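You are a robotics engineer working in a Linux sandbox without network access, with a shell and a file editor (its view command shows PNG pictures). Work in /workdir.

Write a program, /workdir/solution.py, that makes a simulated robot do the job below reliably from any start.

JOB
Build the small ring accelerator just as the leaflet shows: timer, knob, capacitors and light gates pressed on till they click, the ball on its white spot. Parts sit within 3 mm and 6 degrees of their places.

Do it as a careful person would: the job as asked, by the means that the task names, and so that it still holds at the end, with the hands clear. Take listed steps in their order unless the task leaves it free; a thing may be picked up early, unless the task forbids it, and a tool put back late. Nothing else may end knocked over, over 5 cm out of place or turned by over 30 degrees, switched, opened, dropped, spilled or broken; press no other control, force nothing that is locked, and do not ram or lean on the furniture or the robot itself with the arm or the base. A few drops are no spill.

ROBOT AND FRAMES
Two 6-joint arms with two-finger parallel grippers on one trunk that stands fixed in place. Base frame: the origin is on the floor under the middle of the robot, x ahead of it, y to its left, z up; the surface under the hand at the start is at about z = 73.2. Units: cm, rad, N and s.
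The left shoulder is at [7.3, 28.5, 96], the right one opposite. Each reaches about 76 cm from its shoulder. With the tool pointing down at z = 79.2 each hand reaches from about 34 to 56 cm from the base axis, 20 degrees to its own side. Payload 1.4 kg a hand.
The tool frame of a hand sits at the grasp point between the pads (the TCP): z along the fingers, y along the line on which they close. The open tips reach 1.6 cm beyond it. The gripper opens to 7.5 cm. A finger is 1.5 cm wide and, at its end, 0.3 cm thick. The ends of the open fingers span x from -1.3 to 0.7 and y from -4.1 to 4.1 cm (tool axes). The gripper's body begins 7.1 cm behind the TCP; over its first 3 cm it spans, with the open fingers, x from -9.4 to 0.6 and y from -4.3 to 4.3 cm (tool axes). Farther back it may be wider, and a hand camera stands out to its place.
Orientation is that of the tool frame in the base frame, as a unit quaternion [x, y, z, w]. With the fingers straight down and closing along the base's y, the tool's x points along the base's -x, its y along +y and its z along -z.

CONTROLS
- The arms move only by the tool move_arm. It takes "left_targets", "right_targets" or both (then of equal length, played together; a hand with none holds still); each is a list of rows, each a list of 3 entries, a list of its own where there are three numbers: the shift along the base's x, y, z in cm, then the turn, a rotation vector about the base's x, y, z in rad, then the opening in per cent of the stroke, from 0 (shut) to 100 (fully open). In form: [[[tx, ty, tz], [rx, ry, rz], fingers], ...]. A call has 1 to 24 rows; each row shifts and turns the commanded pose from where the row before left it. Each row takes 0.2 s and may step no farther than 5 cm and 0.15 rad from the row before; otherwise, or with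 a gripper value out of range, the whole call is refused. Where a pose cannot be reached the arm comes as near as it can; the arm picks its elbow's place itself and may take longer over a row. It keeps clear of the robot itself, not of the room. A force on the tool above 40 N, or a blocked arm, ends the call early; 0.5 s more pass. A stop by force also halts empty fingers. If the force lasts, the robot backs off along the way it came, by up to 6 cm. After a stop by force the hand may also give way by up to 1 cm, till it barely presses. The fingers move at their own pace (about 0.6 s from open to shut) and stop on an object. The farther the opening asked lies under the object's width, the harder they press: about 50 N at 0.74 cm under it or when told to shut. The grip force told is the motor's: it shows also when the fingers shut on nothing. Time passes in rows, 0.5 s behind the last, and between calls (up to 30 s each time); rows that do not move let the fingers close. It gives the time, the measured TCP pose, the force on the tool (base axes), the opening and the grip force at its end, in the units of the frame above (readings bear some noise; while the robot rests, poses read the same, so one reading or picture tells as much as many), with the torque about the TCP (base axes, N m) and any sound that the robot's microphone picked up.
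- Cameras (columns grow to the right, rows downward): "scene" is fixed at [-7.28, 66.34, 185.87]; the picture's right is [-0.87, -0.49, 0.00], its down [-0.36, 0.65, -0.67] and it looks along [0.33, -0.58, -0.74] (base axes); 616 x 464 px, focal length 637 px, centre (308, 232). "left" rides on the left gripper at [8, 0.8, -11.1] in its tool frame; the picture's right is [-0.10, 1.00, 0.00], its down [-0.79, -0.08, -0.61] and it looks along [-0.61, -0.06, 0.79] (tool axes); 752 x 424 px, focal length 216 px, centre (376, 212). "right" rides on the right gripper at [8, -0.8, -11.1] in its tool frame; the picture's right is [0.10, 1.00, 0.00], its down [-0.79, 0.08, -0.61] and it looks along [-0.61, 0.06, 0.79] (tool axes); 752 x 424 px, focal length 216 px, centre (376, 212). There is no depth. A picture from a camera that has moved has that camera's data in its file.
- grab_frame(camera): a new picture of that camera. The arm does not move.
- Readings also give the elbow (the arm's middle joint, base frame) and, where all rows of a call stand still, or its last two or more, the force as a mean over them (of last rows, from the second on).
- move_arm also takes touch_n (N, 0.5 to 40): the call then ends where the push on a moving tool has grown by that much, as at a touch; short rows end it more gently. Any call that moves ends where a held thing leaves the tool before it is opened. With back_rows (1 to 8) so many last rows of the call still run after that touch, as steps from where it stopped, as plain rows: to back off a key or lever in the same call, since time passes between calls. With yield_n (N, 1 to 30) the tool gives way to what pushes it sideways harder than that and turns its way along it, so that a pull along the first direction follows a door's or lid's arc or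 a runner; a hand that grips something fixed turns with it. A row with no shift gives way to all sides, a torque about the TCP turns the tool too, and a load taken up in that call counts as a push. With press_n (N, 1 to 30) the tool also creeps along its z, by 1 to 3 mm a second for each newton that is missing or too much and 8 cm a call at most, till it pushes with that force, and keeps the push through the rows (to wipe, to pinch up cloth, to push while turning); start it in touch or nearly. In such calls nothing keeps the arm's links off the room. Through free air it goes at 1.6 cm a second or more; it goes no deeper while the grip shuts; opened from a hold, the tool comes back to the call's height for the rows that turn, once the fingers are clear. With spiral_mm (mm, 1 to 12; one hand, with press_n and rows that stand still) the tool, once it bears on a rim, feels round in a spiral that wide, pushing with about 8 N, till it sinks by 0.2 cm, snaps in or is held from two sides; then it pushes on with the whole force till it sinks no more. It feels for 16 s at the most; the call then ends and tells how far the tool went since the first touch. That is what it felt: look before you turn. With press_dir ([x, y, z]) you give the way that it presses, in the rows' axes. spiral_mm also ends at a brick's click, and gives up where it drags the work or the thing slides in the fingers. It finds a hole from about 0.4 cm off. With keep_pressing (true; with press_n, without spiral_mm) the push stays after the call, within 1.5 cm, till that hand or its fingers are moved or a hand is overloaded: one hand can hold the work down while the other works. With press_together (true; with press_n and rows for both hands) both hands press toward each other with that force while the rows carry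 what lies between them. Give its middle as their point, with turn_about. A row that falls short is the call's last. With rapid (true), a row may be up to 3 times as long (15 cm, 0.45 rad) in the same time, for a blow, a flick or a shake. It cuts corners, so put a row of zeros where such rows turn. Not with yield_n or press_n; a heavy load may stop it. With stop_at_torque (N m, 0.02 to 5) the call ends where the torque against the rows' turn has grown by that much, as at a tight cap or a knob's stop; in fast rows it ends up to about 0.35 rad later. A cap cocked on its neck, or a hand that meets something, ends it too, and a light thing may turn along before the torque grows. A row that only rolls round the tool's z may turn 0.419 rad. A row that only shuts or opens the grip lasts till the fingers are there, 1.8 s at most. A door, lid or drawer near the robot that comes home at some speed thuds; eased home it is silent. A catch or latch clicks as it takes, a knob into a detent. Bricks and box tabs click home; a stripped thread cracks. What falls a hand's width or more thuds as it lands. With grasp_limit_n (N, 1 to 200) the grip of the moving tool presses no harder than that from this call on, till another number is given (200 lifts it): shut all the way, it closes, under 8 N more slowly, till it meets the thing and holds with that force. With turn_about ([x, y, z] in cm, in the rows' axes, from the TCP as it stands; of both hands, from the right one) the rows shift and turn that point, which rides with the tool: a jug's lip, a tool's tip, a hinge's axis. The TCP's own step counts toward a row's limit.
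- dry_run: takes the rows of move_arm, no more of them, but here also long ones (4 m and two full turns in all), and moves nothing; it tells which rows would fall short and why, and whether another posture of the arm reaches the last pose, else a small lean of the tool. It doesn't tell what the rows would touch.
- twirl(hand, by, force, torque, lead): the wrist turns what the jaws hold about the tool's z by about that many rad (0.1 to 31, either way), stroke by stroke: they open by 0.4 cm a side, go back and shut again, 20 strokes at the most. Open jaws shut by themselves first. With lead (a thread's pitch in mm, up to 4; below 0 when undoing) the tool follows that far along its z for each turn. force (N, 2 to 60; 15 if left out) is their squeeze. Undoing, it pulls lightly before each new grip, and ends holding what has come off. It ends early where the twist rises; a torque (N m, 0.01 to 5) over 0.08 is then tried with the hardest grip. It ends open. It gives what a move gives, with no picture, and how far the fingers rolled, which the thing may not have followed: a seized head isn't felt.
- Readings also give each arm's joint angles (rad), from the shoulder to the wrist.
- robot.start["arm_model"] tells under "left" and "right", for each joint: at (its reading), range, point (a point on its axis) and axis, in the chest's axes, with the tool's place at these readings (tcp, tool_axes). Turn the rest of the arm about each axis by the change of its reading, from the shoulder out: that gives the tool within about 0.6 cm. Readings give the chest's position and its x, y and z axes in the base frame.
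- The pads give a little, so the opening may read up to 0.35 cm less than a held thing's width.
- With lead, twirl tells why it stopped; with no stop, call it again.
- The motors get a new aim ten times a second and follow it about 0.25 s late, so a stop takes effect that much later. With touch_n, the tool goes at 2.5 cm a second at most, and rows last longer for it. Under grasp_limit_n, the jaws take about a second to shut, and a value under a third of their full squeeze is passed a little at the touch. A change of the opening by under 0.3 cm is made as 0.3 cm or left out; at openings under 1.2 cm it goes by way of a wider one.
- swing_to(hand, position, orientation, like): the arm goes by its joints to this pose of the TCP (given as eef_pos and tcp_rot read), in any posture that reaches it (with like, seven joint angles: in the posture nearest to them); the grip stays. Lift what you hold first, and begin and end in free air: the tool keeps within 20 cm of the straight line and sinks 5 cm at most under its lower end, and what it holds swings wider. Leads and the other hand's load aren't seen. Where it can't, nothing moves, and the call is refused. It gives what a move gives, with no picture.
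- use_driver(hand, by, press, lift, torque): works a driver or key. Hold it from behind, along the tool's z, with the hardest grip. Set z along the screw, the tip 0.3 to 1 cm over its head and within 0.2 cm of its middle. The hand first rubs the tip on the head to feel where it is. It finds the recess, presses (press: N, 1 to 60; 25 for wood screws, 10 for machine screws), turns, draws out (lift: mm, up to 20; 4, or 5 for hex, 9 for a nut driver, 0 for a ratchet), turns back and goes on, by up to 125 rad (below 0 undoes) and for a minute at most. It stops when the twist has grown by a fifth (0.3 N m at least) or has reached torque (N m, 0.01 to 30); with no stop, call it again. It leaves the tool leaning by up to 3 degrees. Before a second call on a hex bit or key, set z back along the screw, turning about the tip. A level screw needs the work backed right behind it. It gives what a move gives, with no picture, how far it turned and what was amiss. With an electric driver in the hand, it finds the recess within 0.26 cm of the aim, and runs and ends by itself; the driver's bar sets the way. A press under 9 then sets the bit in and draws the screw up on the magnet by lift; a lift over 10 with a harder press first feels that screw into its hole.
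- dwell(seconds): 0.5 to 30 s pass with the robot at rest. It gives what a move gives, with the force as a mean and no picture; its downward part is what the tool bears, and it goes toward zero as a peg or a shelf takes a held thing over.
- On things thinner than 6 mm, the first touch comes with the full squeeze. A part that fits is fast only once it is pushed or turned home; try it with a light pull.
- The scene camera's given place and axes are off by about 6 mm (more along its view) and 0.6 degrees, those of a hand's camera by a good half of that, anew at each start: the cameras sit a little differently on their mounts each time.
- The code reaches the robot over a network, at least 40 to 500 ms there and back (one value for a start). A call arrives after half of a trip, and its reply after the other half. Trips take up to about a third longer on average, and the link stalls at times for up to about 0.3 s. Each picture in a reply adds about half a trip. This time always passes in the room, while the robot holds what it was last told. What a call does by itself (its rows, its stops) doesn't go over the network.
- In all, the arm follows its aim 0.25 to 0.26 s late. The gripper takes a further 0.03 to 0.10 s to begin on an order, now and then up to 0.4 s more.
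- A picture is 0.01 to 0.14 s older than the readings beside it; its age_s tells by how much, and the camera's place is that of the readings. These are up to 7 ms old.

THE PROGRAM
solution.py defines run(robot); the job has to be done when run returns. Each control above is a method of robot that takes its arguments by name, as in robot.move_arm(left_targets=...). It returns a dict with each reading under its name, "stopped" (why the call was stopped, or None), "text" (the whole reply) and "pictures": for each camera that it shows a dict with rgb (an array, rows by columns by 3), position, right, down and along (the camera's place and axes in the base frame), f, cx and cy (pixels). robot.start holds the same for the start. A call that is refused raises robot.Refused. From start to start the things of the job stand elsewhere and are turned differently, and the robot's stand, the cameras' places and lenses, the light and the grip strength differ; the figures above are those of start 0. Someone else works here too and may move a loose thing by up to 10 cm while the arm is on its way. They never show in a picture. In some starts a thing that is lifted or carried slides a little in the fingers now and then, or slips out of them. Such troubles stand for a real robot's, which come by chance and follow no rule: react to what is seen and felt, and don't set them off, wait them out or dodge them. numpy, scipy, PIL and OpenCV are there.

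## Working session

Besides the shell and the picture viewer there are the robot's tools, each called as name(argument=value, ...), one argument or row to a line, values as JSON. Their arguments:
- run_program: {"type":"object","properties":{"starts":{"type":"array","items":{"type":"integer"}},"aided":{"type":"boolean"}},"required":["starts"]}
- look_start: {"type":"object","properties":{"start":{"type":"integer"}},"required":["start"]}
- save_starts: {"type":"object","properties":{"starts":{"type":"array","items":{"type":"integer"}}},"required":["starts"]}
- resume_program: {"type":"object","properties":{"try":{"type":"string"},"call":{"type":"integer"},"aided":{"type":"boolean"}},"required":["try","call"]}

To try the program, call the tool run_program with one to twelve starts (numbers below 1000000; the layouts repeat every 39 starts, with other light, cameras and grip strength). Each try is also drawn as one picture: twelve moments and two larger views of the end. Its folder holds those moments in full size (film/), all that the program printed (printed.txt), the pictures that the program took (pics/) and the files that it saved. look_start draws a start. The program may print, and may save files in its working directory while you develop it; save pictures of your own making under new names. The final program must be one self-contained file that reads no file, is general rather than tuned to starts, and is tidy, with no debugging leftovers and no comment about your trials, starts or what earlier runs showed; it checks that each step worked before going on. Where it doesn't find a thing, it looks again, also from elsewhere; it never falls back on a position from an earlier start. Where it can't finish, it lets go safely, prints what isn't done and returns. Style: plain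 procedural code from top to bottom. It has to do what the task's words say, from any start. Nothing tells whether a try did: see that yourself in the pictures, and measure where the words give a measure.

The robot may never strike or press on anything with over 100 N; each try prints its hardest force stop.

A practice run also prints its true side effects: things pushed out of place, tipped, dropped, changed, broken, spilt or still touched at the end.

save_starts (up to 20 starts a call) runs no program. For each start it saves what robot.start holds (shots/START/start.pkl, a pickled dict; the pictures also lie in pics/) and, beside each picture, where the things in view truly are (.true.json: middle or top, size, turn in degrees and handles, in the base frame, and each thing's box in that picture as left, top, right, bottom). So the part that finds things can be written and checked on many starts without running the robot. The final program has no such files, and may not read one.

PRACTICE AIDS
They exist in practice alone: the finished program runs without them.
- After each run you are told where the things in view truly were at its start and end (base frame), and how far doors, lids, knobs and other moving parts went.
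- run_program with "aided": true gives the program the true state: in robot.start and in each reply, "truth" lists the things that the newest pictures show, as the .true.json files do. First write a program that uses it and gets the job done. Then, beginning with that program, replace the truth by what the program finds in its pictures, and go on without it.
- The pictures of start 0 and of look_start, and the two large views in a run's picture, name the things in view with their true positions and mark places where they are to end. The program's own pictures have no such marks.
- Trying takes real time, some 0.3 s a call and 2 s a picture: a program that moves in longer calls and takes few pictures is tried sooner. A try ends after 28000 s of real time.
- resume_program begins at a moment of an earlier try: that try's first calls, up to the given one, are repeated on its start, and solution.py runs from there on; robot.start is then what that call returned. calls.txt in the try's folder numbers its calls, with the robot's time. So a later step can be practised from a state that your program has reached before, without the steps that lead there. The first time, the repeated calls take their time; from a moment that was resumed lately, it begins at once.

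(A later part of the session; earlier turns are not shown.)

```bash
cd /workdir && cat src/5_move.py
```

```text
# ---------------------------------------------------------------- clearance
# A relief is a height map of all that the arms must keep above.

GRAIN = 0.2
RELIEF_CORNER, RELIEF_SIZE = np.array([-10.0, -115.0]), (550, 1050)
RELIEF_X, RELIEF_Y = np.meshgrid(*[c + GRAIN * (np.arange(n) + 0.5) for c, n in zip(RELIEF_CORNER, RELIEF_SIZE)], indexing="ij")
DOWN = turn("y", PI)


def fixed_relief():
    """The table, the robot's own shelf, and the leaflet and spools or, till they are found, the room where they may be."""
    x, y = RELIEF_X, RELIEF_Y
    if world.mat is None:
        heights = np.where(x > 52, np.minimum(80 + 2.1 * (x - 52), 103), 80)
    else:
        heights = np.where(on_mat(x, y), MAT_TOP, MAT_TOP - MAT_THICKNESS)
        for spool in world.spools:
            heights = np.where(np.hypot(x - spool[0, 3], y - spool[1, 3]) < 10.3, MAT_TOP + 8, heights)
        back, along, _ = np.moveaxis(carry(inverse(world.leaflet), np.dstack([x, y, 0 * x])), -1, 0)
        heights = np.where((back > -0.2) & (abs(along) < 21.8), np.minimum(MAT_TOP + 1.5 + 2.3 * back, 103), heights)
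    return np.where((x < 16.3) & (abs(y) < 52), 91, heights).astype(np.float32)


def raise_relief(heights, shape, T):
    back = inverse(T)
    for solid, planes in zip(shape.solids, shape.planes):
        cells = (carry(T, solid)[:, :2] - RELIEF_CORNER) / GRAIN
        area = tuple(slice(max(int(a), 0), max(int(b) + 1, 0)) for a, b in zip(cells.min(0), cells.max(0)))
        a, b, c, d = (planes @ back).T
        level = (0.03 - d - RELIEF_X[area][..., None] * a - RELIEF_Y[area][..., None] * b) / np.where(abs(c) < 1e-6, 1e-6, c)
        top, bottom = np.where(c > -1e-6, level, 1e9).min(-1), np.where(c > -1e-6, -1e9, level).max(-1)
        heights[area] = np.where(top >= bottom, np.maximum(heights[area], top - 0.03), heights[area])


def relief(without=None):
    """The relief with the board and all parts that lie about, but for one."""
    heights = world.fixed.copy()
    if world.board_known:
        raise_relief(heights, world.built, board_pose())
    for part in world.parts:
        if part is not without and part.pose is not None:
            raise_relief(heights, part.kind.shape, part.pose)
    return heights


def widened(heights, margin):
    cells = round(margin / GRAIN)
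    return grown(heights, cells) if cells < 5 else cv2.dilate(heights, np.ones((2 * cells - 1,) * 2))


def headroom(heights, points):
    """How far the lowest of each set of points stays above the relief."""
    i, j = (((points[..., k] - RELIEF_CORNER[k]) / GRAIN).clip(0, RELIEF_SIZE[k] - 1).astype(np.int32) for k in (0, 1))
    ground = np.take(heights.reshape(*heights.shape[:-2], -1), i * RELIEF_SIZE[1] + j, -1, mode="clip")
    return (points[..., 2] - ground).min(-1)


def ring_of(corners, spacing):
    """Points along a closed polygon."""
    corners = np.array(corners, float)
    return np.concatenate([np.linspace(a, b, int(norm(b - a) / spacing) + 1, endpoint=False)
                           for a, b in zip(corners, np.roll(corners, -1, 0))])


def finger_cloud():
    rings = []
    for z in (FINGER_TIP, 1.2, 0.8, 0.3, -0.3, -1.1, -2, -3, -4, -4.9, -6.2):
        far, thickness = (np.interp(-z, -FINGER_SECTIONS[:, 0], FINGER_SECTIONS[:, k]) for k in (1, 2))
        rings.append(ring_of([(0.6, 0, z), (0.6, thickness, z), (far, min(thickness, 0.3 + thickness / 2), z), (far, 0, z)],
                             0.45 + 0.2 * (FINGER_TIP - z)))
    return np.concatenate(rings)


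FINGER_CLOUD = finger_cloud()
SPOKES = unit(np.array([v for v in itertools.product((-1, 0, 1), repeat=3) if any(v)], float))
PALM_CLOUD = np.concatenate([ring_of(rectangle(-9.8, 1, -5, 5, z), 2) for z in (-6, -10.4)] + [cylinder(shift(-4.4, 0, -16), 3.8, 3)])


def hand_cloud(arm, opening):
    """Points on the fingers, the palm, the camera and its stalk, in the tool's frame."""
    finger = FINGER_CLOUD + [0, opening / 2, 0]
    lens = arm.mount[:3, 3] - 0.5 * arm.mount[:3, 2]
    return np.concatenate([finger, finger * [1, -1, 1], PALM_CLOUD, lens + 2 * SPOKES, np.linspace(lens, (0, 0, -13), 5)])


def arm_cloud(arm, q):
    """Points round the wrist and the forearm."""
    elbow, pitch, yaw, _ = (frame[..., :3, 3] for frame in true_frames(arm, q))
    middles = np.stack([yaw, pitch, 0.6 * pitch + 0.4 * elbow], -2)
    return (middles[..., None, :] + 5 * SPOKES[SPOKES[:, 2] <= 0]).reshape(*q.shape[:-1], -1, 3)


def travel_room(arm, q, heights):
    """The headroom of the hand, its load and the wrist at these joint readings."""
    cloud = hand_cloud(arm, arm.opening)[::2]
    if arm.load is not None:
        cloud = np.r_[cloud, carry(arm.in_hand, arm.load.kind.shape.points[::4])]
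    return np.minimum(headroom(heights, carry(tool_at(arm, q), cloud)), headroom(heights, arm_cloud(arm, q)))


# ---------------------------------------------------------------- moving

def read_arms(reply):
    world.reply = reply
    for arm in world.arms:
        arm.q = np.delete(reply[arm.name + "_joint angles"], 2)
        arm.opening = max(reply[arm.name + "_opening"], 0.0)
        arm.force = np.array(reply[arm.name + "_ft_force"])


def tool_now(arm):
    return tool_at(arm, arm.q)


def stated_tool(arm, q):
    return arm.base @ link_frames(arm, q)[3]


def send(arm, steps, **options):
    """Plays steps of shift and turn; tells whether something stopped them."""
    for first in range(0, len(steps), 24):
        rows = [[step[:3].tolist(), step[3:].tolist(), 100 * arm.grip / STROKE] for step in steps[first:first + 24]]
        read_arms(world.robot.move_arm(**{arm.name + "_targets": rows}, **options))
        world.clicked |= "snap" in world.reply["text"] or "click" in world.reply["text"]
        for step in steps[first:first + 24]:
            arm.aim = moved(arm.aim, step)
        if world.reply["stopped"] or "out of reach" in world.reply["text"]:
            arm.aim = stated_tool(arm, arm.q)
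            return True
    return False


def lag(arm):
    """How far the command lies ahead of the tool. The joints are soft, so this grows with any push."""
    return stride(stated_tool(arm, arm.q), arm.aim)


def ease(arm, free_lag):
    """Takes back what the command has gained since the tool last moved freely."""
    back = free_lag - lag(arm)
    n = int(max(norm(back[:3]) / 0.8, norm(back[3:]) / 0.05)) + 1
    send(arm, [back / n] * n)


def steps_through(arm, path, length=4.5):
    """The steps along a path of joint readings, each short enough for one row."""
    steps = []
    for a, b in zip(path, path[1:]):
        for n in itertools.count(1):
            poses = stated_tool(arm, np.linspace(a, b, n + 1))
            leg = np.array([stride(A, B) for A, B in zip(poses, poses[1:])])
            if norm(leg[:, :3]).max() < length and norm(leg[:, 3:]).max() < 0.145:
                break
        steps += list(leg)
    return steps


def line_to(arm, q, T):
    """The joint readings along the straight line from q to a pose."""
    start = tool_at(arm, q)
    way = stride(start, T)
    n = int(norm(way[:3]) / 4.2) + 1
    return [q, *joints_for(arm, np.array([moved(start, way * k / n) for k in range(1, n + 1)]))]


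def glide(arm, T, **options):
    """A straight move; tells whether something stopped it."""
    path = line_to(arm, arm.q, T)
    if np.isnan(path).any():
        raise Trouble("a pose lies out of reach")
    return send(arm, steps_through(arm, path), **options)


def miss(arm, T, size):
    """How far a thing of this size at the tool is from where it would be with the tool at T."""
    way = stride(tool_now(arm), T)
    return np.hypot(norm(way[:3] * [1, 1, 0.3]), size * norm(way[3:]))


def settle(arm, T, size, tolerance, tries):
    """Corrects the command till friction no longer keeps the tool from a pose."""
    for _ in range(tries):
        if miss(arm, T, size) < tolerance:
            break
        note("   settle", stride(tool_now(arm), T) * [10, 10, 10, 57, 57, 57])
        glide(arm, T)


def lower(arm, T, floor, step, steer_above=-9.0):
    """Lowers the tool along the vertical through T to a height above it; tells whether something held it first."""
    first = arm.free_lag = lag(arm)
    for _ in range(30):
        now = tool_now(arm)
        height = now[2, 3] - T[2, 3]
        if height < floor + 0.15:
            return False
        note("   lower", stride(now, T) * [10, 10, 10, 57, 57, 57], "lag", (lag(arm) - first)[:3] * 10, arm.force)
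        if height > steer_above:
            drop = min(max(step, 0.6 * (height - floor) * (floor >= 0)), height - floor)
            stopped = glide(arm, shift(z=height - drop) @ T, **({"touch_n": 10} if drop > 1.5 else {}))
        else:
            drop = 2 * step
            stopped = glide(arm, shift(z=-drop) @ now)
        if stopped:
            raise Trouble("the way down is stopped: " + str(world.reply["stopped"]))
        if now[2, 3] - tool_now(arm)[2, 3] > 0.8 * drop:
            arm.free_lag = lag(arm)
        if arm.free_lag[2] - lag(arm)[2] > 0.85 or first[2] - lag(arm)[2] > 2:
            break
    return True


def rise(arm, height):
    """Goes straight up, in short steps at first; tells whether something held the tool back."""
    T, first = tool_now(arm), lag(arm)
    for z in [z for z in (0.5, 1.2) if z < height - 0.3] + [height]:
        if slack(joints_for(arm, shift(z=z) @ T)) > 0:
            glide(arm, shift(z=z) @ T)
            note("   rise", stride(tool_now(arm), T) * [10, 10, 10, 57, 57, 57], "lag", (lag(arm) - first)[:3] * 10, arm.force)
        if lag(arm)[2] - first[2] > 1.1:
            ease(arm, first)
            return True
    return False


def set_grip(arm, opening, **options):
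    arm.grip = float(np.clip(opening, 0, STROKE))
    send(arm, [np.zeros(6)], **options)


def route(arm, goal):
    """The lowest free way to a pose: straight up, over by the joints, and straight down."""
    heights = np.maximum(widened(relief(), 1.4), MAT_TOP + 4)
    start, rises = tool_now(arm), (0, 1.5, 3, 4.5, 6, 8, 12, 18, 25)

    def free_above(T):
        q = joints_for(arm, shift(z=rises) @ T)
        usable = np.logical_and.accumulate(slack(q) > [-0.1] + [0.01] * 8) & (travel_room(arm, np.nan_to_num(q), heights) > 0.9)
        return [(rise, joints) for rise, joints, fits in zip(rises, q, usable) if fits] or [(0, q[0])]

    pairs = sorted(itertools.product(free_above(start), free_above(goal)), key=lambda pair: pair[0][0] + pair[1][0])
    for tucked in (False, True):
        for (first, a), (last, b) in pairs:
            over = [a, np.r_[a[0], TUCKED], np.r_[b[0], TUCKED], b] if tucked else [a, b]
            samples = np.concatenate([np.linspace(p, r, 3 + int(25 * abs(r - p).max()))[1:-1] for p, r in zip(over, over[1:])])
            high_ends = [joints for joints in (a, b) if tool_at(arm, joints)[2, 3] > MAT_TOP + 9]
            if travel_room(arm, samples, heights).min() > min([0.8] + [travel_room(arm, q, heights) - 0.2 for q in high_ends]):
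                up = line_to(arm, arm.q, shift(z=first) @ start) if first else []
                return [leg for leg in (up, over, line_to(arm, b, goal) if last else []) if leg]
    raise Trouble("no free way leads there")


TUCKED = np.array([0.0, 1.55, 1.25, PI / 2, 0.0])


def travel(arm, goal):
    """Takes the tool to a pose through free air, after parking the other arm."""
    if slack(joints_for(arm, goal)) < 0:
        raise Trouble("a pose lies out of reach")
    for other in world.arms:
        if other is not arm and not other.parked:
            park(other)
    drive(arm, goal)


def drive(arm, goal):
    arm.parked = False
    steps = []
    for leg in route(arm, goal):
        steps += steps_through(arm, leg) + [np.zeros(6)]
    if send(arm, steps) or norm(stride(tool_now(arm), goal)[:3]) > 2.5:
        raise Trouble("the arm has not arrived: " + str(world.reply["stopped"]))


def park(arm):
    drive(arm, tool_at(arm, np.r_[-0.9, TUCKED]))
    arm.parked = True


# ---------------------------------------------------------------- looking

def snap(arm):
    return make_view(arm, world.robot.grab_frame(camera=arm.name)["pictures"][arm.name])


def viewpoints(arm, target, distance, direction=(0, 0, -1)):
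    """Free tool poses that show the target beside the gripper, each with how poorly it does so."""
    yaw, pitch, aside, away = (grid.ravel() for grid in np.meshgrid(
        np.arange(-180, 180, 15) * DEG, np.arange(10, 125, 12) * DEG, (-0.45, 0, 0.45), distance * np.array([1, 1.25, 1.6, 2])))
    mount = calibration(arm)[1]
    tools = turn("z", yaw) @ turn("y", -pitch) @ DOWN
    rays = unit(np.einsum("nij,nj->ni", (tools @ mount)[:, :3, :3], np.c_[aside, np.full(len(yaw), -0.35), np.ones(len(yaw))]))
    tools[:, :3, 3] = target - away[:, None] * rays - (tools @ mount)[:, :3, 3]
    q = joints_for(arm, tools)
    k = np.flatnonzero((slack(q) > 0.12) & (rays[:, 2] < -0.35))
    if len(k):
        clear = in_sight(target - away[k, None] * rays[k], target) | (world.mat is None)
        k = k[clear & (travel_room(arm, q[k], widened(relief(), 1.4)) > 2)]
    costs = away[k] / distance + 2.5 * (1 - rays[k] @ unit(np.array(direction, float))) + 0.3 * abs(aside[k])
    return tools[k], q[k], costs


def look_at(target, distance, direction=(0, 0, -1), arms=None):
    """A view of the target by whichever hand gives the best one."""
    choices = []
    for arm in arms or world.arms:
        tools, q, costs = viewpoints(arm, target, distance, direction)
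        costs = costs + 0.04 * norm(q - arm.q) + 0.25 * abs(q[:, 5])
        choices += [(costs[k], arm, tools[k]) for k in np.argsort(costs)[:1]]
    if not choices:
        raise Trouble("no camera can be brought there")
    _, arm, T = min(choices, key=lambda choice: choice[0])
    travel(arm, T)
    return snap(arm)


def find_board(arms):
    """Looks over the table from above till the board is found."""
    for x, y in itertools.product((36, 42, 30), (-18, -34, -2, 14)):
        view = look_at(np.array([x, y, BOARD_TOP]), 34, (0.2, 0, -1), [min(arms, key=lambda arm: abs(arm.base[1, 3] - y))])
        if search_board(view):
            world.board_known = True
            return view
    raise Trouble("the board is not to be found")


def calibrate(arm, count):
    """Shows the board to one hand camera in postures that differ as much as they can."""
    tools, q, costs = viewpoints(arm, board_pose()[:3, 3], 24)
    good = costs < costs.min() + 0.75
    tools, q, views = tools[good], q[good], []
    used = [q[costs[good].argmin()]]
    for _ in range(count - 1):
        used.append(q[norm((q[:, None] - np.array(used)) * [2, 2, 2, 1, 1, 0.7]).min(1).argmax()])
    for goal in [tool_at(arm, joints) for joints in used[:1] + sorted(used[1:], key=lambda joints: joints[5])]:
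        travel(arm, goal)
        view = snap(arm)
        if views and track_board(view) or search_board(view):
            views.append(view)
    return views


def set_up(robot):
    world.__dict__.clear()
    world.robot, world.parts, world.built, world.arms = robot, [], BARE_BOARD, []
    world.mat, world.board_known, world.clicked, world.upset = None, False, False, set()
    world.fixed = fixed_relief()
    world.state = np.zeros(48)
    world.doubt = np.diag(np.r_[ERROR_SPREAD, ERROR_SPREAD, 1, 1, 1, 1, 1, DEG] ** 2)
    for k, (name, side) in enumerate((("left", -1), ("right", 1))):
        world.arms.append(Record(name=name, side=side, slot=np.arange(21) + 21 * k, base=shift(6, -30 * side, 96),
                                 grip=STROKE, load=None, balance=np.zeros(3, np.float32), parked=False))
    read_arms(robot.start)
    for arm in world.arms:
        picture = robot.start["pictures"][arm.name]
        arm.aim = stated_tool(arm, arm.q)
        arm.mount = arm.stated_mount = inverse(stated_tool(arm, arm.q)) @ camera_of(picture)
        find_camera_mount(arm, make_view(arm, picture))
```

```bash
cd /workdir && cat src/6_plan.py src/7_act.py
```

```text
# ---------------------------------------------------------------- planning
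# A move takes one part with one grasp either to its place or to a stop on the mat.

MARGINS = np.array([(0.2, np.inf), (0.4, 1.5), (0.8, 0.5), (1.6, 0.2)])
STOP_COST = 3.0
PLAY = {"take": 1.0, "fetch": 2.2, "stop": 1.0, "place": 0.6}
# To fetch a far part the jaws may meet it askew; it turns to lie flat between them.
SKEWS = [(shift(z=1) @ turn("z", roll * DEG) @ turn("x", lean * DEG) @ shift(z=-1), 1 + np.hypot(roll, lean) / 8)
         for roll in (-24, -12, 0, 12, 24) for lean in (-24, -12, 0, 12, 24) if 0 < np.hypot(roll, lean) < 30]


def relief_levels(part):
    heights = relief(part)
    return np.array([widened(heights, margin) for margin in MARGINS[:, 0]])


def opened_hands(arm, openings):
    shut = hand_cloud(arm, 0)
    return shut + np.minimum(openings, STROKE)[:, None, None] * (hand_cloud(arm, 1) - shut)


def posture_costs(arm, kind, tools, q, purpose):
    """Joints near their limits and leaning tools are poor; at a place, so is a slanting view."""
    costs = 8 * (0.16 - slack(q)).clip(0)
    if purpose != "place":
        return costs + 0.4 * np.arccos(-tools[:, 2, 2].clip(-1, 1)) ** 2
    lean = np.arccos(-tools[:, 2, 2].clip(-1, 1))
    slant = np.arccos(tools[:, 2, :3] @ unit(arm.mount[:3, 3]))
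    return costs + (lean / (0.3 if kind.clicks else 0.5)) ** 2 + 1.5 * slant ** 2


def viable_grasps(kind, T, purpose, skew=np.eye(4)):
    """The twins and grasps that come from above and clear both the part itself and its ground."""
    own = np.full(RELIEF_SIZE, MAT_TOP - 0.4, np.float32)
    raise_relief(own, kind.shape, T)
    tools = (T @ kind.twins)[:, None] @ (kind.tools @ skew)
    twin, grasp = np.nonzero((tools[..., 2, 2] < -0.45) & (abs(tools[..., 2, 1]) < 0.3))
    free = headroom(own, carry(tools[twin, grasp], opened_hands(world.arms[0], kind.widths[grasp] + PLAY[purpose]))) > 0
    return twin[free], grasp[free]


def grasp_costs(kind, T, levels, purpose, skew=np.eye(4), viable=None):
    """For each arm and grasp: its cost on a part with pose T, and on which twin of that pose."""
    twin, grasp = viable or viable_grasps(kind, T, purpose, skew)
    tools = (T @ kind.twins)[twin] @ kind.tools[grasp] @ skew
    costs = np.full((2, len(kind.twins), len(kind.tools)), np.inf)
    for arm, table in zip(world.arms, costs):
        q, raised = joints_for(arm, np.array([tools, shift(z=2 + kind.engage) @ tools]))
        k = np.flatnonzero((slack(q) > 0.04) & (slack(raised) > 0.03))
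        if len(k):
            points = carry(tools[k], opened_hands(arm, kind.widths[grasp[k]] + PLAY[purpose]))
            rooms = headroom(levels, points)
            cost = posture_costs(arm, kind, tools[k], q[k], purpose) + 3 * (0.4 - rooms[0]).clip(0)
            cost += np.where(rooms < 0.12, MARGINS[:, 1:], 0).sum(0)
            table[twin[k], grasp[k]] = np.where(headroom(levels[-1], arm_cloud(arm, q[k])) > 0.5, cost, np.inf)
    return costs.min(1), costs.argmin(1)


def stops_for(kind, rest, levels):
    """Poses in which a part can be set down on free bits of the mat."""
    free = (levels[0] < MAT_TOP + 0.05) & on_mat(RELIEF_X, RELIEF_Y, 0.5)
    room = cv2.distanceTransform(free.astype(np.uint8), cv2.DIST_L2, 5) * GRAIN
    stops, points = [], kind.shape.points[::2]
    for arms in (world.arms, world.arms[1:]):
        away = np.max([abs(np.hypot(RELIEF_X - arm.base[0, 3], RELIEF_Y - arm.base[1, 3]) - 36) for arm in arms], 0)
        merit = np.where(room > 2.5, np.minimum(room, kind.radius + 5) - 0.3 * (away - 4).clip(0), -np.inf)
        for _ in range(5):
            cell = np.unravel_index(merit.argmax(), merit.shape)
            if np.isfinite(merit[cell]):
                x, y = RELIEF_X[cell], RELIEF_Y[cell]
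                merit[np.hypot(RELIEF_X - x, RELIEF_Y - y) < 4] = -np.inf
                poses = shift(x, y, MAT_TOP) @ turn("z", np.arange(0, 360 / len(kind.twins), 30) * DEG) @ rest
                clouds = carry(poses, points)
                stops += list(poses[(headroom(levels[2], clouds) > -0.1) & on_mat(clouds[..., 0], clouds[..., 1], 0.3).all(1)])
    return stops


def free_places(kind):
    return [place for place in kind.places if all(part.place is not place for part in world.parts)]


def plan_move(part, places):
    """The first move of the cheapest way to bring a part to one of the places or, without any, out of the way."""
    kind, levels = part.kind, relief_levels(part)
    ways = [(*grasp_costs(kind, part.pose, levels, "take"), np.eye(4), 0.0)]
    if (ways[0][0] + kind.costs + part.blame).min() > 3:
        ways += [(*grasp_costs(kind, part.pose, levels, "fetch", skew), skew, cost) for skew, cost in SKEWS]
    offers = np.array([costs + extra for costs, _, _, extra in ways])
    taking = offers.min(0) + kind.costs + part.blame
    if not np.isfinite(taking).any():
        return None
    ends = [board_pose() @ shift(z=kind.drop) @ place for place in places]
    tables = [grasp_costs(kind, T, levels, "place") for T in ends]
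    totals = np.array([costs for costs, _ in tables] + [np.full(taking.shape, np.inf)])
    stop_cost = STOP_COST + part.stops
    if (taking + totals).min() > taking.min() + totals.min() + stop_cost + 0.5 or not np.isfinite(totals).any():
        for rest in kind.rests[:kind.usual_rests]:
            viable = viable_grasps(kind, shift(30, 0, MAT_TOP) @ rest, "stop")
            stops = [T for T in stops_for(kind, rest, levels) if places or norm(T[:2, 3] - part.pose[:2, 3]) > 8]
            tables += [grasp_costs(kind, T, levels, "stop", viable=viable) for T in stops]
            ends += stops
        at_stops = np.array([costs for costs, _ in tables[len(places):]]).reshape(-1, *taking.shape)
        direct = totals[:-1]
        onward = np.full(len(at_stops), np.inf if places else 0.0)
        for _ in range(4):
            totals = np.concatenate([direct, at_stops + stop_cost + onward[:, None, None], totals[-1:]])
            onward = np.minimum(onward, (at_stops + kind.costs + totals.min(0)).min((1, 2)))
    end, a, g = np.unravel_index((taking + totals).argmin(), totals.shape)
    if not np.isfinite(taking[a, g] + totals[end, a, g]):
        return None
    _, twins, skew, askew = ways[offers[:, a, g].argmin()]
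    twin_here, twin_there = kind.twins[twins[a, g]], kind.twins[tables[end][1][a, g]]
    return Record(part=part, arm=world.arms[a], index=(a, g), grasp=twin_here @ kind.tools[g], skew=skew,
                  width=kind.widths[g], play=PLAY["fetch" if askew else "take"], twin=twin_there @ inverse(twin_here),
                  place=places[end] if end < len(places) else None, end=ends[end], cost=taking[a, g] + totals[end, a, g])


def blame_for(move):
    """What a move that fails adds to the cost of its grasp and of those like it."""
    tools, (a, g) = move.part.kind.tools, move.index
    blame = np.zeros((2, len(tools)))
    blame[a] = 0.6 * (norm((tools - tools[g])[:, :3].reshape(-1, 12)) < 0.9)
    return blame


def stop_for_load(arm):
    """The best stop for the part as it sits in the hand."""
    kind = Record(**{**vars(arm.load.kind), "tools": inverse(arm.in_hand)[None], "widths": np.array([arm.width])})
    levels, a, offers = relief_levels(arm.load), int(arm is world.arms[1]), []
    for rest in kind.rests[:kind.usual_rests]:
        viable = viable_grasps(kind, shift(30, 0, MAT_TOP) @ rest, "stop")
        for T in stops_for(kind, rest, levels):
            costs, twins = grasp_costs(kind, T, levels, "stop", viable=viable)
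            offers.append((costs[a, 0], T @ kind.twins[twins[a, 0]]))
    cost, T = min(offers, key=lambda offer: offer[0], default=(np.inf, None))
    if not np.isfinite(cost):
        raise Trouble("there is no room to set the part down")
    return T


# ---------------------------------------------------------------- keeping track of the parts

BY_SIZE = [BLUE_COIL, ORANGE_COIL, TIMER, CAPACITOR, CURVE, CLIP, DISC, GATE, KNOB, BALL]


def gather(views):
    for kind in BY_SIZE:
        collect(views, kind)
    for part, view in itertools.product(world.parts, views):
        if part.kind is CAPACITOR and part.pose is not None and part.top_known < 1:
            note_print(view, part)


def seek(kinds):
    """Looks for lost parts of these kinds: first where they were last, then all over the table."""
    front, back, right, left = world.mat
    spots = [(*part.last[:2], direction) for direction in ((0, 0, -1), (0, 0.6, -1), (0, -0.6, -1))
             for part in lost_parts() if part.kind in kinds and part.last is not None]
    ys = sorted(np.linspace(right + 10, left - 6, 6), key=lambda y: -y if kinds[0] in (CURVE, CLIP) else y)
    spots += [(x, y, direction) for direction in ((0.2, 0, -1), (0.3, 0.6, -1), (0.3, -0.6, -1))
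              for side in (ys[:3], ys[3:]) for x in (back + 3, front + 7, (front + back) / 2) for y in side]
    for x, y, direction in spots:
        if not any(part.kind in kinds for part in lost_parts()):
            return
        try:
            gather([look_at(np.array([x, y, MAT_TOP + 1]), 22, direction)])
        except Trouble:
            continue


def survey():
    """Finds the board, calibrates both arms on it, and finds the mat, the fixtures and the parts."""
    find_board(world.arms)
    views = []
    for arm in world.arms[::-1]:
        views += calibrate(arm, 7)
    x, y, _ = world.state[BOARD.slot]
    for arm in world.arms:
        for ahead, aside in ((-7, 26), (13, 26), (13, 44), (-7, 44)):
            views.insert(0, look_at(np.array([x + ahead, y - arm.side * aside, MAT_TOP]), 26, arms=[arm]))
            track_board(views[0])
    for view in views:
        view.pose = camera_at(view.arm, view.q)
    world.mat = find_mat(views)
    world.leaflet, world.spools = find_fixtures(views)
    world.fixed = fixed_relief()
    world.parts = [Record(kind=kind, pose=None, last=None, place=None, blame=0, stops=0)
                   for kind in BY_SIZE for _ in kind.places or [None]]
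    gather(views)
    for kinds in ([CURVE, CLIP], [kind for kind in STEPS if kind not in (CURVE, CLIP)]):
        seek(kinds)


def laid_down(kind, T):
    """The resting pose nearest to T."""
    rest = max(kind.rests, key=lambda rest: rest[2, :3] @ T[2, :3])
    R, (x, y, _) = T @ inverse(rest), middle_of(kind, T)
    return shift(x, y, ground_height(x, y)) @ turn("z", np.arctan2(R[1, 0] - R[0, 1], R[0, 0] + R[1, 1])) @ rest


def lose(part, T):
    part.last, part.pose = middle_of(part.kind, T), None


def recheck(view, part):
    """Fits a loose part afresh near where it was."""
    kind, back = part.kind, inverse(view.pose)
    middle = middle_of(kind, back @ part.pose)
    screens = screens_of(view, part, norm(middle))
    evidence = evidence_of(view, kind.colour, covered(view, screens))
    T = laid_down(kind, part.pose)
    pixels = likeness(view, kind, back @ T, evidence, int(view.focal / middle[2]) + 1)[1]
    fit = fit_resting(view, kind, slid(view, kind, T, pixels), evidence, screens)
    return max(fit, fit_resting(view, kind, laid_down(kind, fit.pose), evidence, screens), key=lambda f: f.score)


def review(view, target):
    """Brings the target and its neighbours up to date; those that are not there count as lost."""
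    centre = middle_of(target.kind, target.pose)
    near = [part for part in world.parts if part.pose is not None and norm(middle_of(part.kind, part.pose) - centre) < 16]
    for part in sorted(near, key=lambda part: part is target):
        if part is target or shows(view, middle_of(part.kind, part.pose)):
            fit = recheck(view, part)
            note("  recheck", part.kind.name, part is target, fit.match, fit.score, stride(part.pose, fit.pose) * [10, 10, 10, 57, 57, 57])
            if part is target: show("hover", view, part.kind.shape, Record(pose=inverse(view.pose) @ fit.pose, score=fit.match))
            if fit.match > (0.55 if part is target else 0.72):
                part.pose, part.doubt = fit.pose, fit.doubt
            elif part is target or fit.match < 0.2:
                lose(part, part.pose)
    gather([view])


def find_top(part):
    """Looks at the ends of a capacitor till it is clear which one bears the print."""
    for side in (1, -1, 1, -1):
        if part.pose is not None and part.top_known < 0.3:
            review(look_at(middle_of(part.kind, part.pose), 17, side * part.pose[:3, 2] + [0, 0, -0.9]), part)


# ---------------------------------------------------------------- taking and setting down

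def holds(arm, width):
    return abs(arm.opening - width + 0.1) < 0.55


def above(arm, T, height):
    """The pose so far above T, or as far as the arm can go."""
    poses = shift(z=height * np.array([1, 0.75, 0.5, 0.35])) @ T
    return poses[(slack(joints_for(arm, poses)) > 0.02).argmax()]


def approach(move):
    """Looks at the part from above its grasp; tells whether the planned move still suits."""
    arm, part, before = move.arm, move.part, move.part.pose
    arm.grip = min(move.width + move.play, STROKE)
    travel(arm, above(arm, part.pose @ move.grasp @ move.skew, 5))
    review(snap(arm), part)
    if part.pose is None or norm(gap(before, part.pose) * [1, 1, 1, 6, 6, 6]) > 2:
        return False
    T = part.pose @ move.grasp @ move.skew
    room = headroom(widened(relief(part), 0.2), carry(T, hand_cloud(arm, arm.grip)))
    return room > 0.02 and slack(joints_for(arm, T)) > 0.01


def take(move):
    """Grips the part and notes how it sits in the hand."""
    arm, part, kind = move.arm, move.part, move.part.kind
    T = part.pose @ move.grasp @ move.skew
    settle(arm, shift(z=tool_now(arm)[2, 3] - T[2, 3]) @ T, 2, 0.4, 2)
    if lower(arm, T, 0, 0.8):
        ease(arm, arm.free_lag)
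        if tool_now(arm)[2, 3] > T[2, 3] + 0.35:
            raise Trouble("the fingers have met something")
    settle(arm, T, 2, 0.2, 2)
    view = snap(arm)
    screens = screens_of(view, part, 0)
    doubt = part.doubt + spread(0.05, 0.3 * DEG)
    fit = fit_edges(view, kind.shape, inverse(view.pose) @ part.pose, doubt, screens, MEDIUM[1:])
    match = likeness(view, kind, fit.pose, evidence_of(view, kind.colour, covered(view, screens)), 1)[0]
    show("grasp", view, kind.shape, fit, screens)
    note("  at grasp", fit.score, match, stride(part.pose, view.pose @ fit.pose) * [10, 10, 10, 57, 57, 57])
    if match < 0.4:
        raise Trouble("the part is not between the fingers")
    part.pose, doubt = view.pose @ fit.pose, np.linalg.inv(np.linalg.inv(doubt) + fit.information)
    offset = stride(inverse(move.grasp @ move.skew), inverse(tool_now(arm)) @ part.pose)
    settle(arm, part.pose @ move.grasp @ move.skew, 2, 0.22, 3)
    before = tool_now(arm)
    set_grip(arm, 0)
    note("  shut", arm.opening, world.reply[arm.name + "_finger_force"], offset * [10, 10, 10, 57, 57, 57], stride(before, tool_now(arm)) * [10, 10, 10, 57, 57, 57])
    if not holds(arm, move.width):
        set_grip(arm, move.width + move.play)
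        raise Trouble("the fingers have not shut on the part")
    # The pads centre the part between them and turn it to lie flat on them.
    offset = gap(move.grasp, inverse(part.pose) @ tool_now(arm)) * [1, 0, 1, 0, 1, 0]
    arm.in_hand = arm.usual_hold = inverse(move.grasp @ nudge(offset))
    loose = spread((0.04, 0.06, 0.04), 2 * DEG) * (1 + 30 * (move.play > PLAY["take"]))
    arm.hold_doubt = doubt + restated(loose, move.grasp @ shift(z=1))
    arm.load, arm.width, part.pose = part, move.width, None


def study_load(view):
    """Fits the part in the hand, allowing for it having slid."""
    arm, kind = view.arm, view.arm.load.kind
    if not holds(arm, arm.width):
        raise Trouble("the part has left the fingers")
    mount = calibration(arm)[1]
    screens = [gripper_screen(view)]
    usual, last = inverse(mount) @ arm.usual_hold, inverse(mount) @ arm.in_hand
    fit = fit_edges(view, kind.shape, usual, arm.hold_doubt, screens, MEDIUM[1:], last)
    wide = restated(spread((0.3, 0.08, 0.4), np.array([4, 10, 4]) * DEG), inverse(arm.in_hand) @ shift(z=1))
    slipped = max((fit_edges(view, kind.shape, last, wide, screens, search) for search in (MEDIUM, WIDE[1:])), key=lambda f: f.support)
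    note("  in hand", fit.score, fit.support, slipped.support, stride(arm.usual_hold, mount @ fit.pose) * [10, 10, 10, 57, 57, 57], stride(arm.usual_hold, mount @ slipped.pose) * [10, 10, 10, 57, 57, 57])
    if slipped.support > 1.2 * fit.support:
        fit, arm.usual_hold = slipped, mount @ slipped.pose
        arm.hold_doubt = 2 * np.linalg.inv(np.linalg.inv(wide) + fit.information)
    show("hand", view, kind.shape, fit, screens)
    arm.in_hand = mount @ fit.pose
    return fit


def let_go(arm):
    """Opens the fingers as wide as there is room for, and draws them up."""
    part, T, heights = arm.load, tool_now(arm), widened(relief(), 0.2)
    plays = [play for play in (1.8, 1.3, 0.9) if headroom(heights, carry(T, hand_cloud(arm, arm.width + play))) > 0]
    set_grip(arm, arm.width + max(plays, default=PLAY["place"]))
    part.pose, arm.load = T @ arm.in_hand, None
    rise(arm, 4)


def set_down(arm, end):
    """Sets the part in the hand down at a stop on the mat."""
    part = arm.load
    travel(arm, above(arm, end @ inverse(arm.in_hand), 2.5))
    study_load(snap(arm))
    T = end @ inverse(arm.in_hand)
    lower(arm, T, 0.6, 0.8)
    settle(arm, shift(z=0.6) @ T, 5, 0.25, 3)
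    if lower(arm, T, -0.8, 0.3, 0.15):
        ease(arm, arm.free_lag)
    note("  set down", stride(tool_now(arm), T) * [10, 10, 10, 57, 57, 57])
    let_go(arm)
    part.pose = laid_down(part.kind, part.pose)
    part.stops += 1


def recover(arm):
    """After trouble, leaves the hand empty and clear of the work."""
    part = arm.load
    if part is not None and holds(arm, arm.width):
        try:
            set_down(arm, stop_for_load(arm))
        except Trouble as trouble:
            note("TROUBLE in recovery", trouble)
    if arm.load is not None and not holds(arm, arm.width):
        world.upset.add(part.kind.name)
        lose(part, tool_now(arm) @ arm.in_hand)
        arm.load = None
    if arm.load is None and not arm.parked:
        rise(arm, 4)


# ---------------------------------------------------------------- building

def board_in(view):
    """The board's pose as this view shows it."""
    screens = screens_of(view, before=np.inf)[2:]
    fit = track_board(view, screens)
    if fit is None:
        unsettle(BOARD, 0.4, 1.5 * DEG)
        fit = track_board(view, screens) or search_board(view)
    if fit is None:
        raise Trouble("the board is not where it was")
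    return view.pose @ fit.pose


def sight(move):
    """The tool pose that puts the part in the hand on its place, by a picture of both."""
    view = snap(move.arm)
    study_load(view)
    return board_in(view) @ move.place @ move.twin @ inverse(move.arm.in_hand)


def press_home(arm, T):
    """Pushes ever harder, keeping the tool upright over its place, till the part clicks."""
    while not world.clicked and arm.free_lag[2] - lag(arm)[2] < 4.2:
        now = tool_now(arm)
        note("   press", stride(now, T) * [10, 10, 10, 57, 57, 57], "lag", (lag(arm) - arm.free_lag)[:3] * 10, arm.force)
        if now[2, 3] < T[2, 3] - 0.6 or glide(arm, shift(z=now[2, 3] - T[2, 3] - 0.6) @ T):
            break
    note("   pressed", world.clicked, stride(tool_now(arm), T) * [10, 10, 10, 57, 57, 57], arm.force)


def insert(move):
    """Brings the part in the hand onto its place; it is still held afterwards."""
    arm, kind = move.arm, move.part.kind
    size, hover = 0.8 * kind.radius, kind.engage + kind.drop + 0.35
    travel(arm, above(arm, move.end @ move.twin @ inverse(arm.in_hand), hover + 1.2))
    T = sight(move)
    settle(arm, shift(z=hover + 0.9) @ T, size, 0.25, 3)
    world.clicked = False
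    for attempt in range(5):
        if not lower(arm, T, hover + 0.2, 0.5):
            T = sight(move)
            settle(arm, shift(z=hover) @ T, size, 0.06, 8)
            lower(arm, T, -0.6, 0.25, kind.engage - 0.4)
        height = tool_now(arm)[2, 3] - T[2, 3]
        note("  held at", stride(tool_now(arm), T) * [10, 10, 10, 57, 57, 57], world.clicked)
        if kind.clicks and height < kind.engage - 0.2:
            press_home(arm, T)
        ease(arm, arm.free_lag)
        if world.clicked or not kind.clicks and height < 0.3 + kind.drop:
            return
        T = sight(move)
        note("  stuck", stride(tool_now(arm), T) * [10, 10, 10, 57, 57, 57])
        if rise(arm, hover + 0.7 - (tool_now(arm)[2, 3] - T[2, 3])):
            return
    raise Trouble("the part does not go onto its place")


def check_seat(view, part, place):
    """Counts the part as built if the view shows it on its place."""
    kind, board = part.kind, board_in(view)
    T, screens = inverse(view.pose) @ board @ place, screens_of(view, part, 0)
    fit = fit_edges(view, kind.shape, T, spread(0.3, 4 * DEG), screens, MEDIUM[1:])
    show("seat", view, kind.shape, fit, screens)
    note("  check", fit.score, gap(T, fit.pose) * [10, 10, 10, 57, 57, 57])
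    part.pose, part.place = None, place
    world.built = joined([(BARE_BOARD, shift())] + [(other.kind.shape, other.place) for other in world.parts if other.place is not None])


def advance(part):
    """One move toward building a part in."""
    if part.kind is CAPACITOR:
        find_top(part)
    move = plan_move(part, free_places(part.kind)) if part.pose is not None else None
    if move is None:
        raise Trouble("no grasp suits the part")
    note("MOVE", part.kind.name, move.arm.name, middle_of(part.kind, part.pose), move.width, move.play, "to", move.end[:3, 3], move.place is not None, move.cost, (part.pose @ move.grasp)[:3, 2])
    part.blame = part.blame + blame_for(move)
    if approach(move):
        take(move)
        if move.place is None:
            set_down(move.arm, move.end @ move.twin)
        else:
            insert(move)
            let_go(move.arm)
            check_seat(snap(move.arm), part, move.place)
        part.blame = 0
```

```bash
cd /workdir && ls dev && cat dev/hooks.py dev/t_a.py dev/t_x.py dev/n.sh dev/s.py dev/off.py dev/t.py dev/tp.py; ls; ls tries 2>/dev/null | tail -30
```

```text
ba.py
base.py
cal4.py
crops.py
e1.py
ed.py
fake.py
fing.py
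geo.py
hooks.py
kin.py
mat.py
matba.py
mont.py
n.sh
off.py
reach.py
s.py
shapes.py
t.py
t2.py
t3.py
t_a.py
t_none.py
t_survey.py
t_x.py
tp.py
u.py


# ---- development hooks
import pickle, os, time, sys, traceback
np.set_printoptions(precision=2, suppress=True, linewidth=200)
LOG = []
T0 = time.time()
SHOW = Record(n=0, on=True, pic=0, call=0)
def note(*a):
    with open('notes.txt', 'a') as f: print(f"[{time.time()-T0:.0f}s c{SHOW.call} p{SHOW.pic}]", *[round(float(v), 2) if isinstance(v, (float, np.floating)) else v for v in a], file=f if SHOW.on else sys.stdout)
def overlay(view, items, screens=(), z=None, size=520):
    rgb = (view.light.clip(0, 1) ** (1 / 2.2) * 255).astype(np.uint8)
    uvs = [visible_edges(view, s, T, screens).pixels for s, T in items]
    a = np.concatenate(uvs + [np.zeros((0, 2))])
    if not len(a): a = np.array([[0, 0], view.size])
    crop = np.r_[np.maximum(a.min(0) - 22, 0), np.minimum(a.max(0) + 22, view.size)].astype(int)
    z = z or min(6, size / max(crop[2:] - crop[:2]) if max(crop[2:] - crop[:2]) < 300 else 1.6)
    im = cv2.resize(rgb[crop[1]:crop[3], crop[0]:crop[2]], None, fx=z, fy=z, interpolation=cv2.INTER_CUBIC)
    for uv, col in zip(uvs, [(0, 255, 255), (255, 0, 255), (255, 255, 0)] * 9):
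        for u, v in (uv - crop[:2] + .5) * z - .5: cv2.circle(im, (int(round(u * 16)), int(round(v * 16))), 12, col, -1, cv2.LINE_AA, 4)
    return im[::-1, ::-1].copy()
def show(tag, view, shape, fit, screens=()):
    if not SHOW.on or fit is None: return
    os.makedirs('show', exist_ok=True); SHOW.n += 1
    im = overlay(view, [(shape, fit.pose)], screens)
    cv2.putText(im, f"p{SHOW.pic} {tag} {fit.score:.2f}", (4, 16), 0, .5, (255, 255, 255), 1)
    cv2.imwrite(f'show/{SHOW.pic:03d}_{SHOW.n:04d}_{tag}.jpg', im[:, :, ::-1])
class Logged:
    def __init__(s, r):
        s.r = r; s.start = r.start; s.Refused = r.Refused; s.keep('start', {}, r.start)
    def keep(s, name, kw, r):
        d = {k: r[k] for k in r.keys() if k != 'pictures'}; d['call'] = name; d['args'] = kw
        if r.get('pictures'):
            d['pictures'] = {c: {k: (cv2.imencode('.png', np.asarray(p[k]))[1] if k == 'rgb' else p[k]) for k in p.keys()} for c, p in r['pictures'].items()}
        if hasattr(world, 'state'): d['state'] = world.state.copy()
        with open('log.pkl', 'ab') as f: pickle.dump(d, f)
        if 'truth' in d: SHOW.truth = d['truth']
    def __getattr__(s, name):
        def call(**kw):
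            SHOW.call += 1; SHOW.pic += name == 'grab_frame'
            r = getattr(s.r, name)(**kw); s.keep(name, kw, r)
            odd = [l for l in r['text'].split('\n') if l and not l.startswith(('left_', 'right_', 'chest', 'time', 'stops so far', 'right joints', 'left joints')) and 'as much as was asked' not in l]
            if odd and name != 'grab_frame': note('TEXT', odd)
            return r
        return call
_run = run
def run(robot):
    try: _run(Logged(robot))
    except Exception as e: note(traceback.format_exc()); print('CRASH', repr(e))
    note('END', 'cpu', time.process_time())
def save_world():
    """a checkpoint to resume from"""
    os.makedirs('cp', exist_ok=True)
    import copy
    d = {k: v for k, v in world.__dict__.items() if k not in ('robot', 'reply', 'built', 'fixed', 'parts', 'arms')}
    def place(p): return None if p.place is None else [q is p.place for q in p.kind.places].index(True)
    d['parts'] = [{**p.__dict__, 'kind': p.kind.name, 'place': place(p)} for p in world.parts]
    d['arms'] = [{**a.__dict__, 'load': None if a.load is None else [p is a.load for p in world.parts].index(True)} for a in world.arms]
    d['SHOW'] = (SHOW.call, SHOW.pic)
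    pickle.dump(d, open(f'cp/{SHOW.call:04d}.pkl', 'wb')); note('CHECKPOINT', SHOW.call)
def load_world(robot, path):
    d = pickle.load(open(path, 'rb')); SHOW.call, SHOW.pic = d.pop('SHOW')
    world.__dict__.update(d); world.robot = robot
    world.parts = [Record(**p) for p in d['parts']]
    for p in world.parts:
        p.kind = [k for k in BY_SIZE if k.name == p.kind][0]
        if p.place is not None: p.place = p.kind.places[p.place]
    world.arms = [Record(**a) for a in d['arms']]
    for a in world.arms:
        if a.load is not None: a.load = world.parts[a.load]
    world.fixed = fixed_relief()
    world.built = joined([(BARE_BOARD, shift())] + [(p.kind.shape, p.place) for p in world.parts if p.place is not None])


def run(robot):
    set_up(robot)
    survey()
    save_world()
    build_some(STEPS)


def build_some(kinds):
    for kind in kinds:
        for _ in range(4 * len(kind.places)):
            todo = [p for p in world.parts if p.kind is kind and p.place is None]
            if not todo: break
            if all(p.pose is None for p in todo): seek([kind])
            if all(p.pose is None for p in todo): note('NOT FOUND', kind.name); break
            part = min((p for p in todo if p.pose is not None), key=lambda p: (-p.stops, norm(p.pose[:2, 3] - board_pose()[:2, 3])))
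            try: advance(part)
            except Trouble as e:
                note('TROUBLE', e)
                for arm in world.arms:
                    recover(arm)
                    if arm.load is not None: return
            save_world()
    for arm in world.arms: park(arm)


def run(robot):
    set_up_resume(robot, '/workdir/runs/010_start7/cp/0053.pkl')
    arm = world.arms[1]
    def shots(tag):
        for k in range(3):
            r = robot.grab_frame(camera='right'); v = make_view(arm, r['pictures']['right'])
            note(tag, k, (v.q * 1000).round(), r['pictures']['right']['age_s'])
            if k:
                read_arms(robot.dwell(seconds=0.5)); note('   dwell', (arm.q * 1000).round(), arm.force)
    shots('as was')
    q0 = arm.q.copy()
    for elbow in (0.8, 0.6, 0.5, 0.42, 0.36):
        q = q0 + (elbow - q0[2]) * np.array([0, -0.48, 1, -0.52, 0, 0])
        high = q + [0, -0.3, 0.3, 0, 0, 0.3]
        send(arm, steps_through(arm, [arm.q, high]))
        send(arm, steps_through(arm, [arm.q, q]) + [np.zeros(6)])
        note('moved', (arm.q * 1000).round(), (q * 1000).round())
        shots(str(elbow))


def set_up_resume(robot, path):
    load_world(robot, path)
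    read_arms(robot.start)
    for arm in world.arms: arm.aim = stated_tool(arm, arm.q)
#!/bin/bash
# n.sh run start [from-call [to-call]] : notes without the noise
cd /workdir/runs/$(printf %03d $1)_start$2
awk -v a=${3:-0} -v b=${4:-99999} '{c=$2; sub(/^c/,"",c); if ($1 !~ /^\[/ || (c+0>=a && c+0<=b)) print}' notes.txt | grep -v -e '\] seen' -e '\] learn' -e CHECKPOINT | sed -E 's/^\[[0-9]+s /[/; s/ +/ /g; s/\[ /[/g; s/(\.[0-9])[0-9]+/\1/g' | cut -c1-170
# s.py run start pattern [pattern...] : sheet of overlays; pattern = pic[:tag]
import sys,glob,cv2,numpy as np
d=f'/workdir/runs/{int(sys.argv[1]):03d}_start{sys.argv[2]}/show'; ims=[]; size=330
for p in sys.argv[3:]:
    n,_,t=p.partition(':'); fs=sorted(glob.glob(f'{d}/{int(n):03d}_*{t}*.jpg'))
    for f in fs[-1:]:
        im=cv2.imread(f); k=size/max(im.shape[:2]); im=cv2.resize(im,None,fx=k,fy=k,interpolation=cv2.INTER_AREA)
        ims.append(np.pad(im,((0,size-im.shape[0]),(0,size-im.shape[1]),(0,0))))
n=min(4,len(ims))
while len(ims)%n: ims.append(ims[0]*0)
cv2.imwrite('/workdir/v/a.png',np.vstack([np.hstack(ims[i:i+n]) for i in range(0,len(ims),n)]))
# offline access to logged tries
import sys, pickle, glob, os, numpy as np, cv2
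sys.path.insert(0,'/workdir')
import solution as S
from solution import *
S.SHOW.on=False
def rundir(n,start=None): return sorted(glob.glob(f'/workdir/runs/{n:03d}_start{"*" if start is None else start}'))[0]
def log(n,start=None):
    out=[]
    with open(rundir(n,start)+'/log.pkl','rb') as f:
        while True:
            try: out.append(pickle.load(f))
            except EOFError: return out
def decode(p): return {**p,'rgb':cv2.imdecode(p['rgb'],1)}
def boot(L):
    st=dict(L[0]); st['pictures']={c:decode(p) for c,p in st['pictures'].items()}
    set_up(Record(start=st))
def views(L,final=True,only=None):
    """picture number -> view"""
    out={}; n=0; last=[e for e in L if 'state' in e][-1]['state']
    for i,e in enumerate(L[1:],1):
        if e['call']!='grab_frame':
            read_arms(e); continue
        n+=1; c=e['args']['camera']
        if c=='scene' or (only and n not in only): continue
        world.state=(last if final else e['state']).copy()
        v=make_view(world.arms[c=='right'],decode(e['pictures'][c])); v.truth=e.get('truth'); v.n=n; v.call=i; v.state=world.state; out[n]=v
    return out
def rgb8(v): return (v.light.clip(0,1)**(1/2.2)*255).astype(np.uint8)
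def sheet(ims,n,path='/workdir/v/a.png'):
    H=max(i.shape[0] for i in ims);W=max(i.shape[1] for i in ims)
    ims=[np.pad(i,((0,H-i.shape[0]),(0,W-i.shape[1]),(0,0))) for i in ims]
    while len(ims)%n: ims.append(ims[0]*0)
    cv2.imwrite(path,np.vstack([np.hstack(ims[i:i+n]) for i in range(0,len(ims),n)])[:,:,::-1])
# offline: the survey's detection on logged views: t.py run start...
from off import *
import time
NAMES={'track curve':'track curve','lock clip':'lock clip','running ball':'ball','light gate':'light gate','film capacitor':'capacitor','orange coil stage':'orange coil','blue coil stage':'blue coil'}
S.note=lambda *a:None
def old_state(x): return np.r_[x,0,0,0] if len(x)==45 else x
def resurvey(r,s):
    L=log(r,s); boot(L); V=[]
    for e in L[1:]:
        if e['call']!='grab_frame': read_arms(e); continue
        c=e['args']['camera']
        if c=='scene': continue
        v=make_view(world.arms[c=='right'],decode(e['pictures'][c])); v.truth=e.get('truth')
        if not world.board_known: world.board_known=bool(search_board(v))
        else: track_board(v) or search_board(v)
        V.append(v)
        if len(V)==23: break
    V=V[-8:][::-1]+V[1:-8]
    for v in V: v.pose=camera_at(v.arm,v.q)
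    world.mat=find_mat(V); world.leaflet,world.spools=find_fixtures(V); world.fixed=fixed_relief()
    world.parts=[Record(kind=k,pose=None,last=None,place=None,blame=0,stops=0) for k in BY_SIZE for _ in k.places or [0]]
    gather(V)
    return L,V
def true_frame(L):
    b=[t for t in L[0]['truth'] if t['name']=='ring board'][0]; return shift(*b['centre'][:2],BOARD_TOP)@turn('z',b['yaw']*DEG)@inverse(board_pose())
def box_middle(k,T): return carry(T,[(lambda a:(a.min(0)+a.max(0))/2)(np.concatenate(k.shape.solids))])[0]
if __name__=='__main__':
  ims=[]
  for s in map(int,sys.argv[2:]):
    t=time.time(); L,V=resurvey(int(sys.argv[1]),s); print(s,world.state[42:]*[1,1,57,1,1,57],round(time.time()-t))
    b=[t for t in L[0]['truth'] if t['name']=='ring board'][0]; TB=shift(*(b['centre'][:2]-world.state[42:44]))
    tr=[t for e in L for t in e.get('truth',[])]; out=[]
    for p in world.parts:
        if p.pose is None: out.append(p.kind.name[:5]+':MISSING'); continue
        c=box_middle(p.kind,TB@p.pose)
        d,t=min([(norm(np.array(t['centre'])-c),t) for t in tr if NAMES.get(t['name'])==p.kind.name]+[(9,None)],key=lambda a:a[0])
        o=f"{p.kind.name[-5:]}:{p.match:.2f}"+(f"/{d:.1f}" if d<3 else '')+(f"/{p.top_known:.1f}" if p.kind is CAPACITOR else '')
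        if d<3 and p.kind is GATE: o+=f"/y{(np.arctan2(-p.pose[1,2],-p.pose[0,2])/DEG-t['yaw']+180)%360-180:.0f}/z{p.pose[2,2]:.1f}"
        if d<3 and p.kind is CURVE: o+=f"/y{(np.arctan2(p.pose[1,0],p.pose[0,0])/DEG-t['yaw']+180)%360-180:.0f}"
        out.append(o)
    print('  ',' '.join(out))
    pickle.dump({k:v for k,v in vars(world).items() if k in('state','doubt','mat','leaflet','spools')}|{'poses':[p.pose for p in world.parts]},open(f'/tmp/prep{s}.pkl','wb'))
# offline: plan all moves on survey data
from off import *
import time
S.note=lambda *a:None
def prep(s):
    L=log(8,s); boot(L); V=list(views(L).values()); V=V[-8:]+V[:-8]; world.board_known=True
    fn=f'/tmp/prep{s}.pkl'
    world.parts=[Record(kind=k,pose=None,place=None,blame=0,stops=0) for k in STEPS+[DISC] for _ in k.places or [0]]
    if os.path.exists(fn):
        world.mat,world.leaflet,world.spools,poses=pickle.load(open(fn,'rb')); world.fixed=fixed_relief()
        for p,T in zip(world.parts,poses): p.pose=T
        return
    world.mat=find_mat(V); world.leaflet,world.spools=find_fixtures(V); world.fixed=fixed_relief()
    for k in [BLUE_COIL,ORANGE_COIL,TIMER,CAPACITOR,CURVE,CLIP,DISC,GATE,KNOB,BALL]: collect(V,k)
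    for p in world.parts:
        if p.kind is CAPACITOR and p.pose is not None:
            for v in V: note_print(v,p)
    pickle.dump((world.mat,world.leaflet,world.spools,[p.pose for p in world.parts]),open(fn,'wb'))
def pitch(T): return round(np.degrees(np.arctan2(-T[2,0],-T[2,2])))
if __name__=='__main__':
  for s in map(int,sys.argv[1:]):
    prep(s); t=time.time(); print('==',s)
    for kind in STEPS:
        out=[]
        for p in sorted([p for p in world.parts if p.kind is kind and p.pose is not None],key=lambda p:norm(p.pose[:2,3]-[25,-30])):
            o=f'({p.pose[0,3]:.0f},{p.pose[1,3]:.0f})'
            for n in range(4):
                m=plan_move(p,free_places(kind))
                if m is None: o+=' FAIL'; break
                o+=f' {m.arm.name[0]}{m.width:.1f}{"*" if m.play>2 else ""}[{pitch(p.pose@m.grasp)}>{pitch(m.end@m.twin@m.grasp)}]{m.cost:.1f}'
                if m.place is not None:
                    p.place=m.place;p.pose=None; world.built=joined([(world.built,shift()),(kind.shape,m.place)]); break
                p.pose=m.end; p.stops+=1
            out.append(o)
        print('  ',kind.name[-5:],' | '.join(out))
    print('   t',round(time.time()-t))
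__pycache__
dev
mk.sh
pics
runs
shots
solution.py
src
start0
v
```

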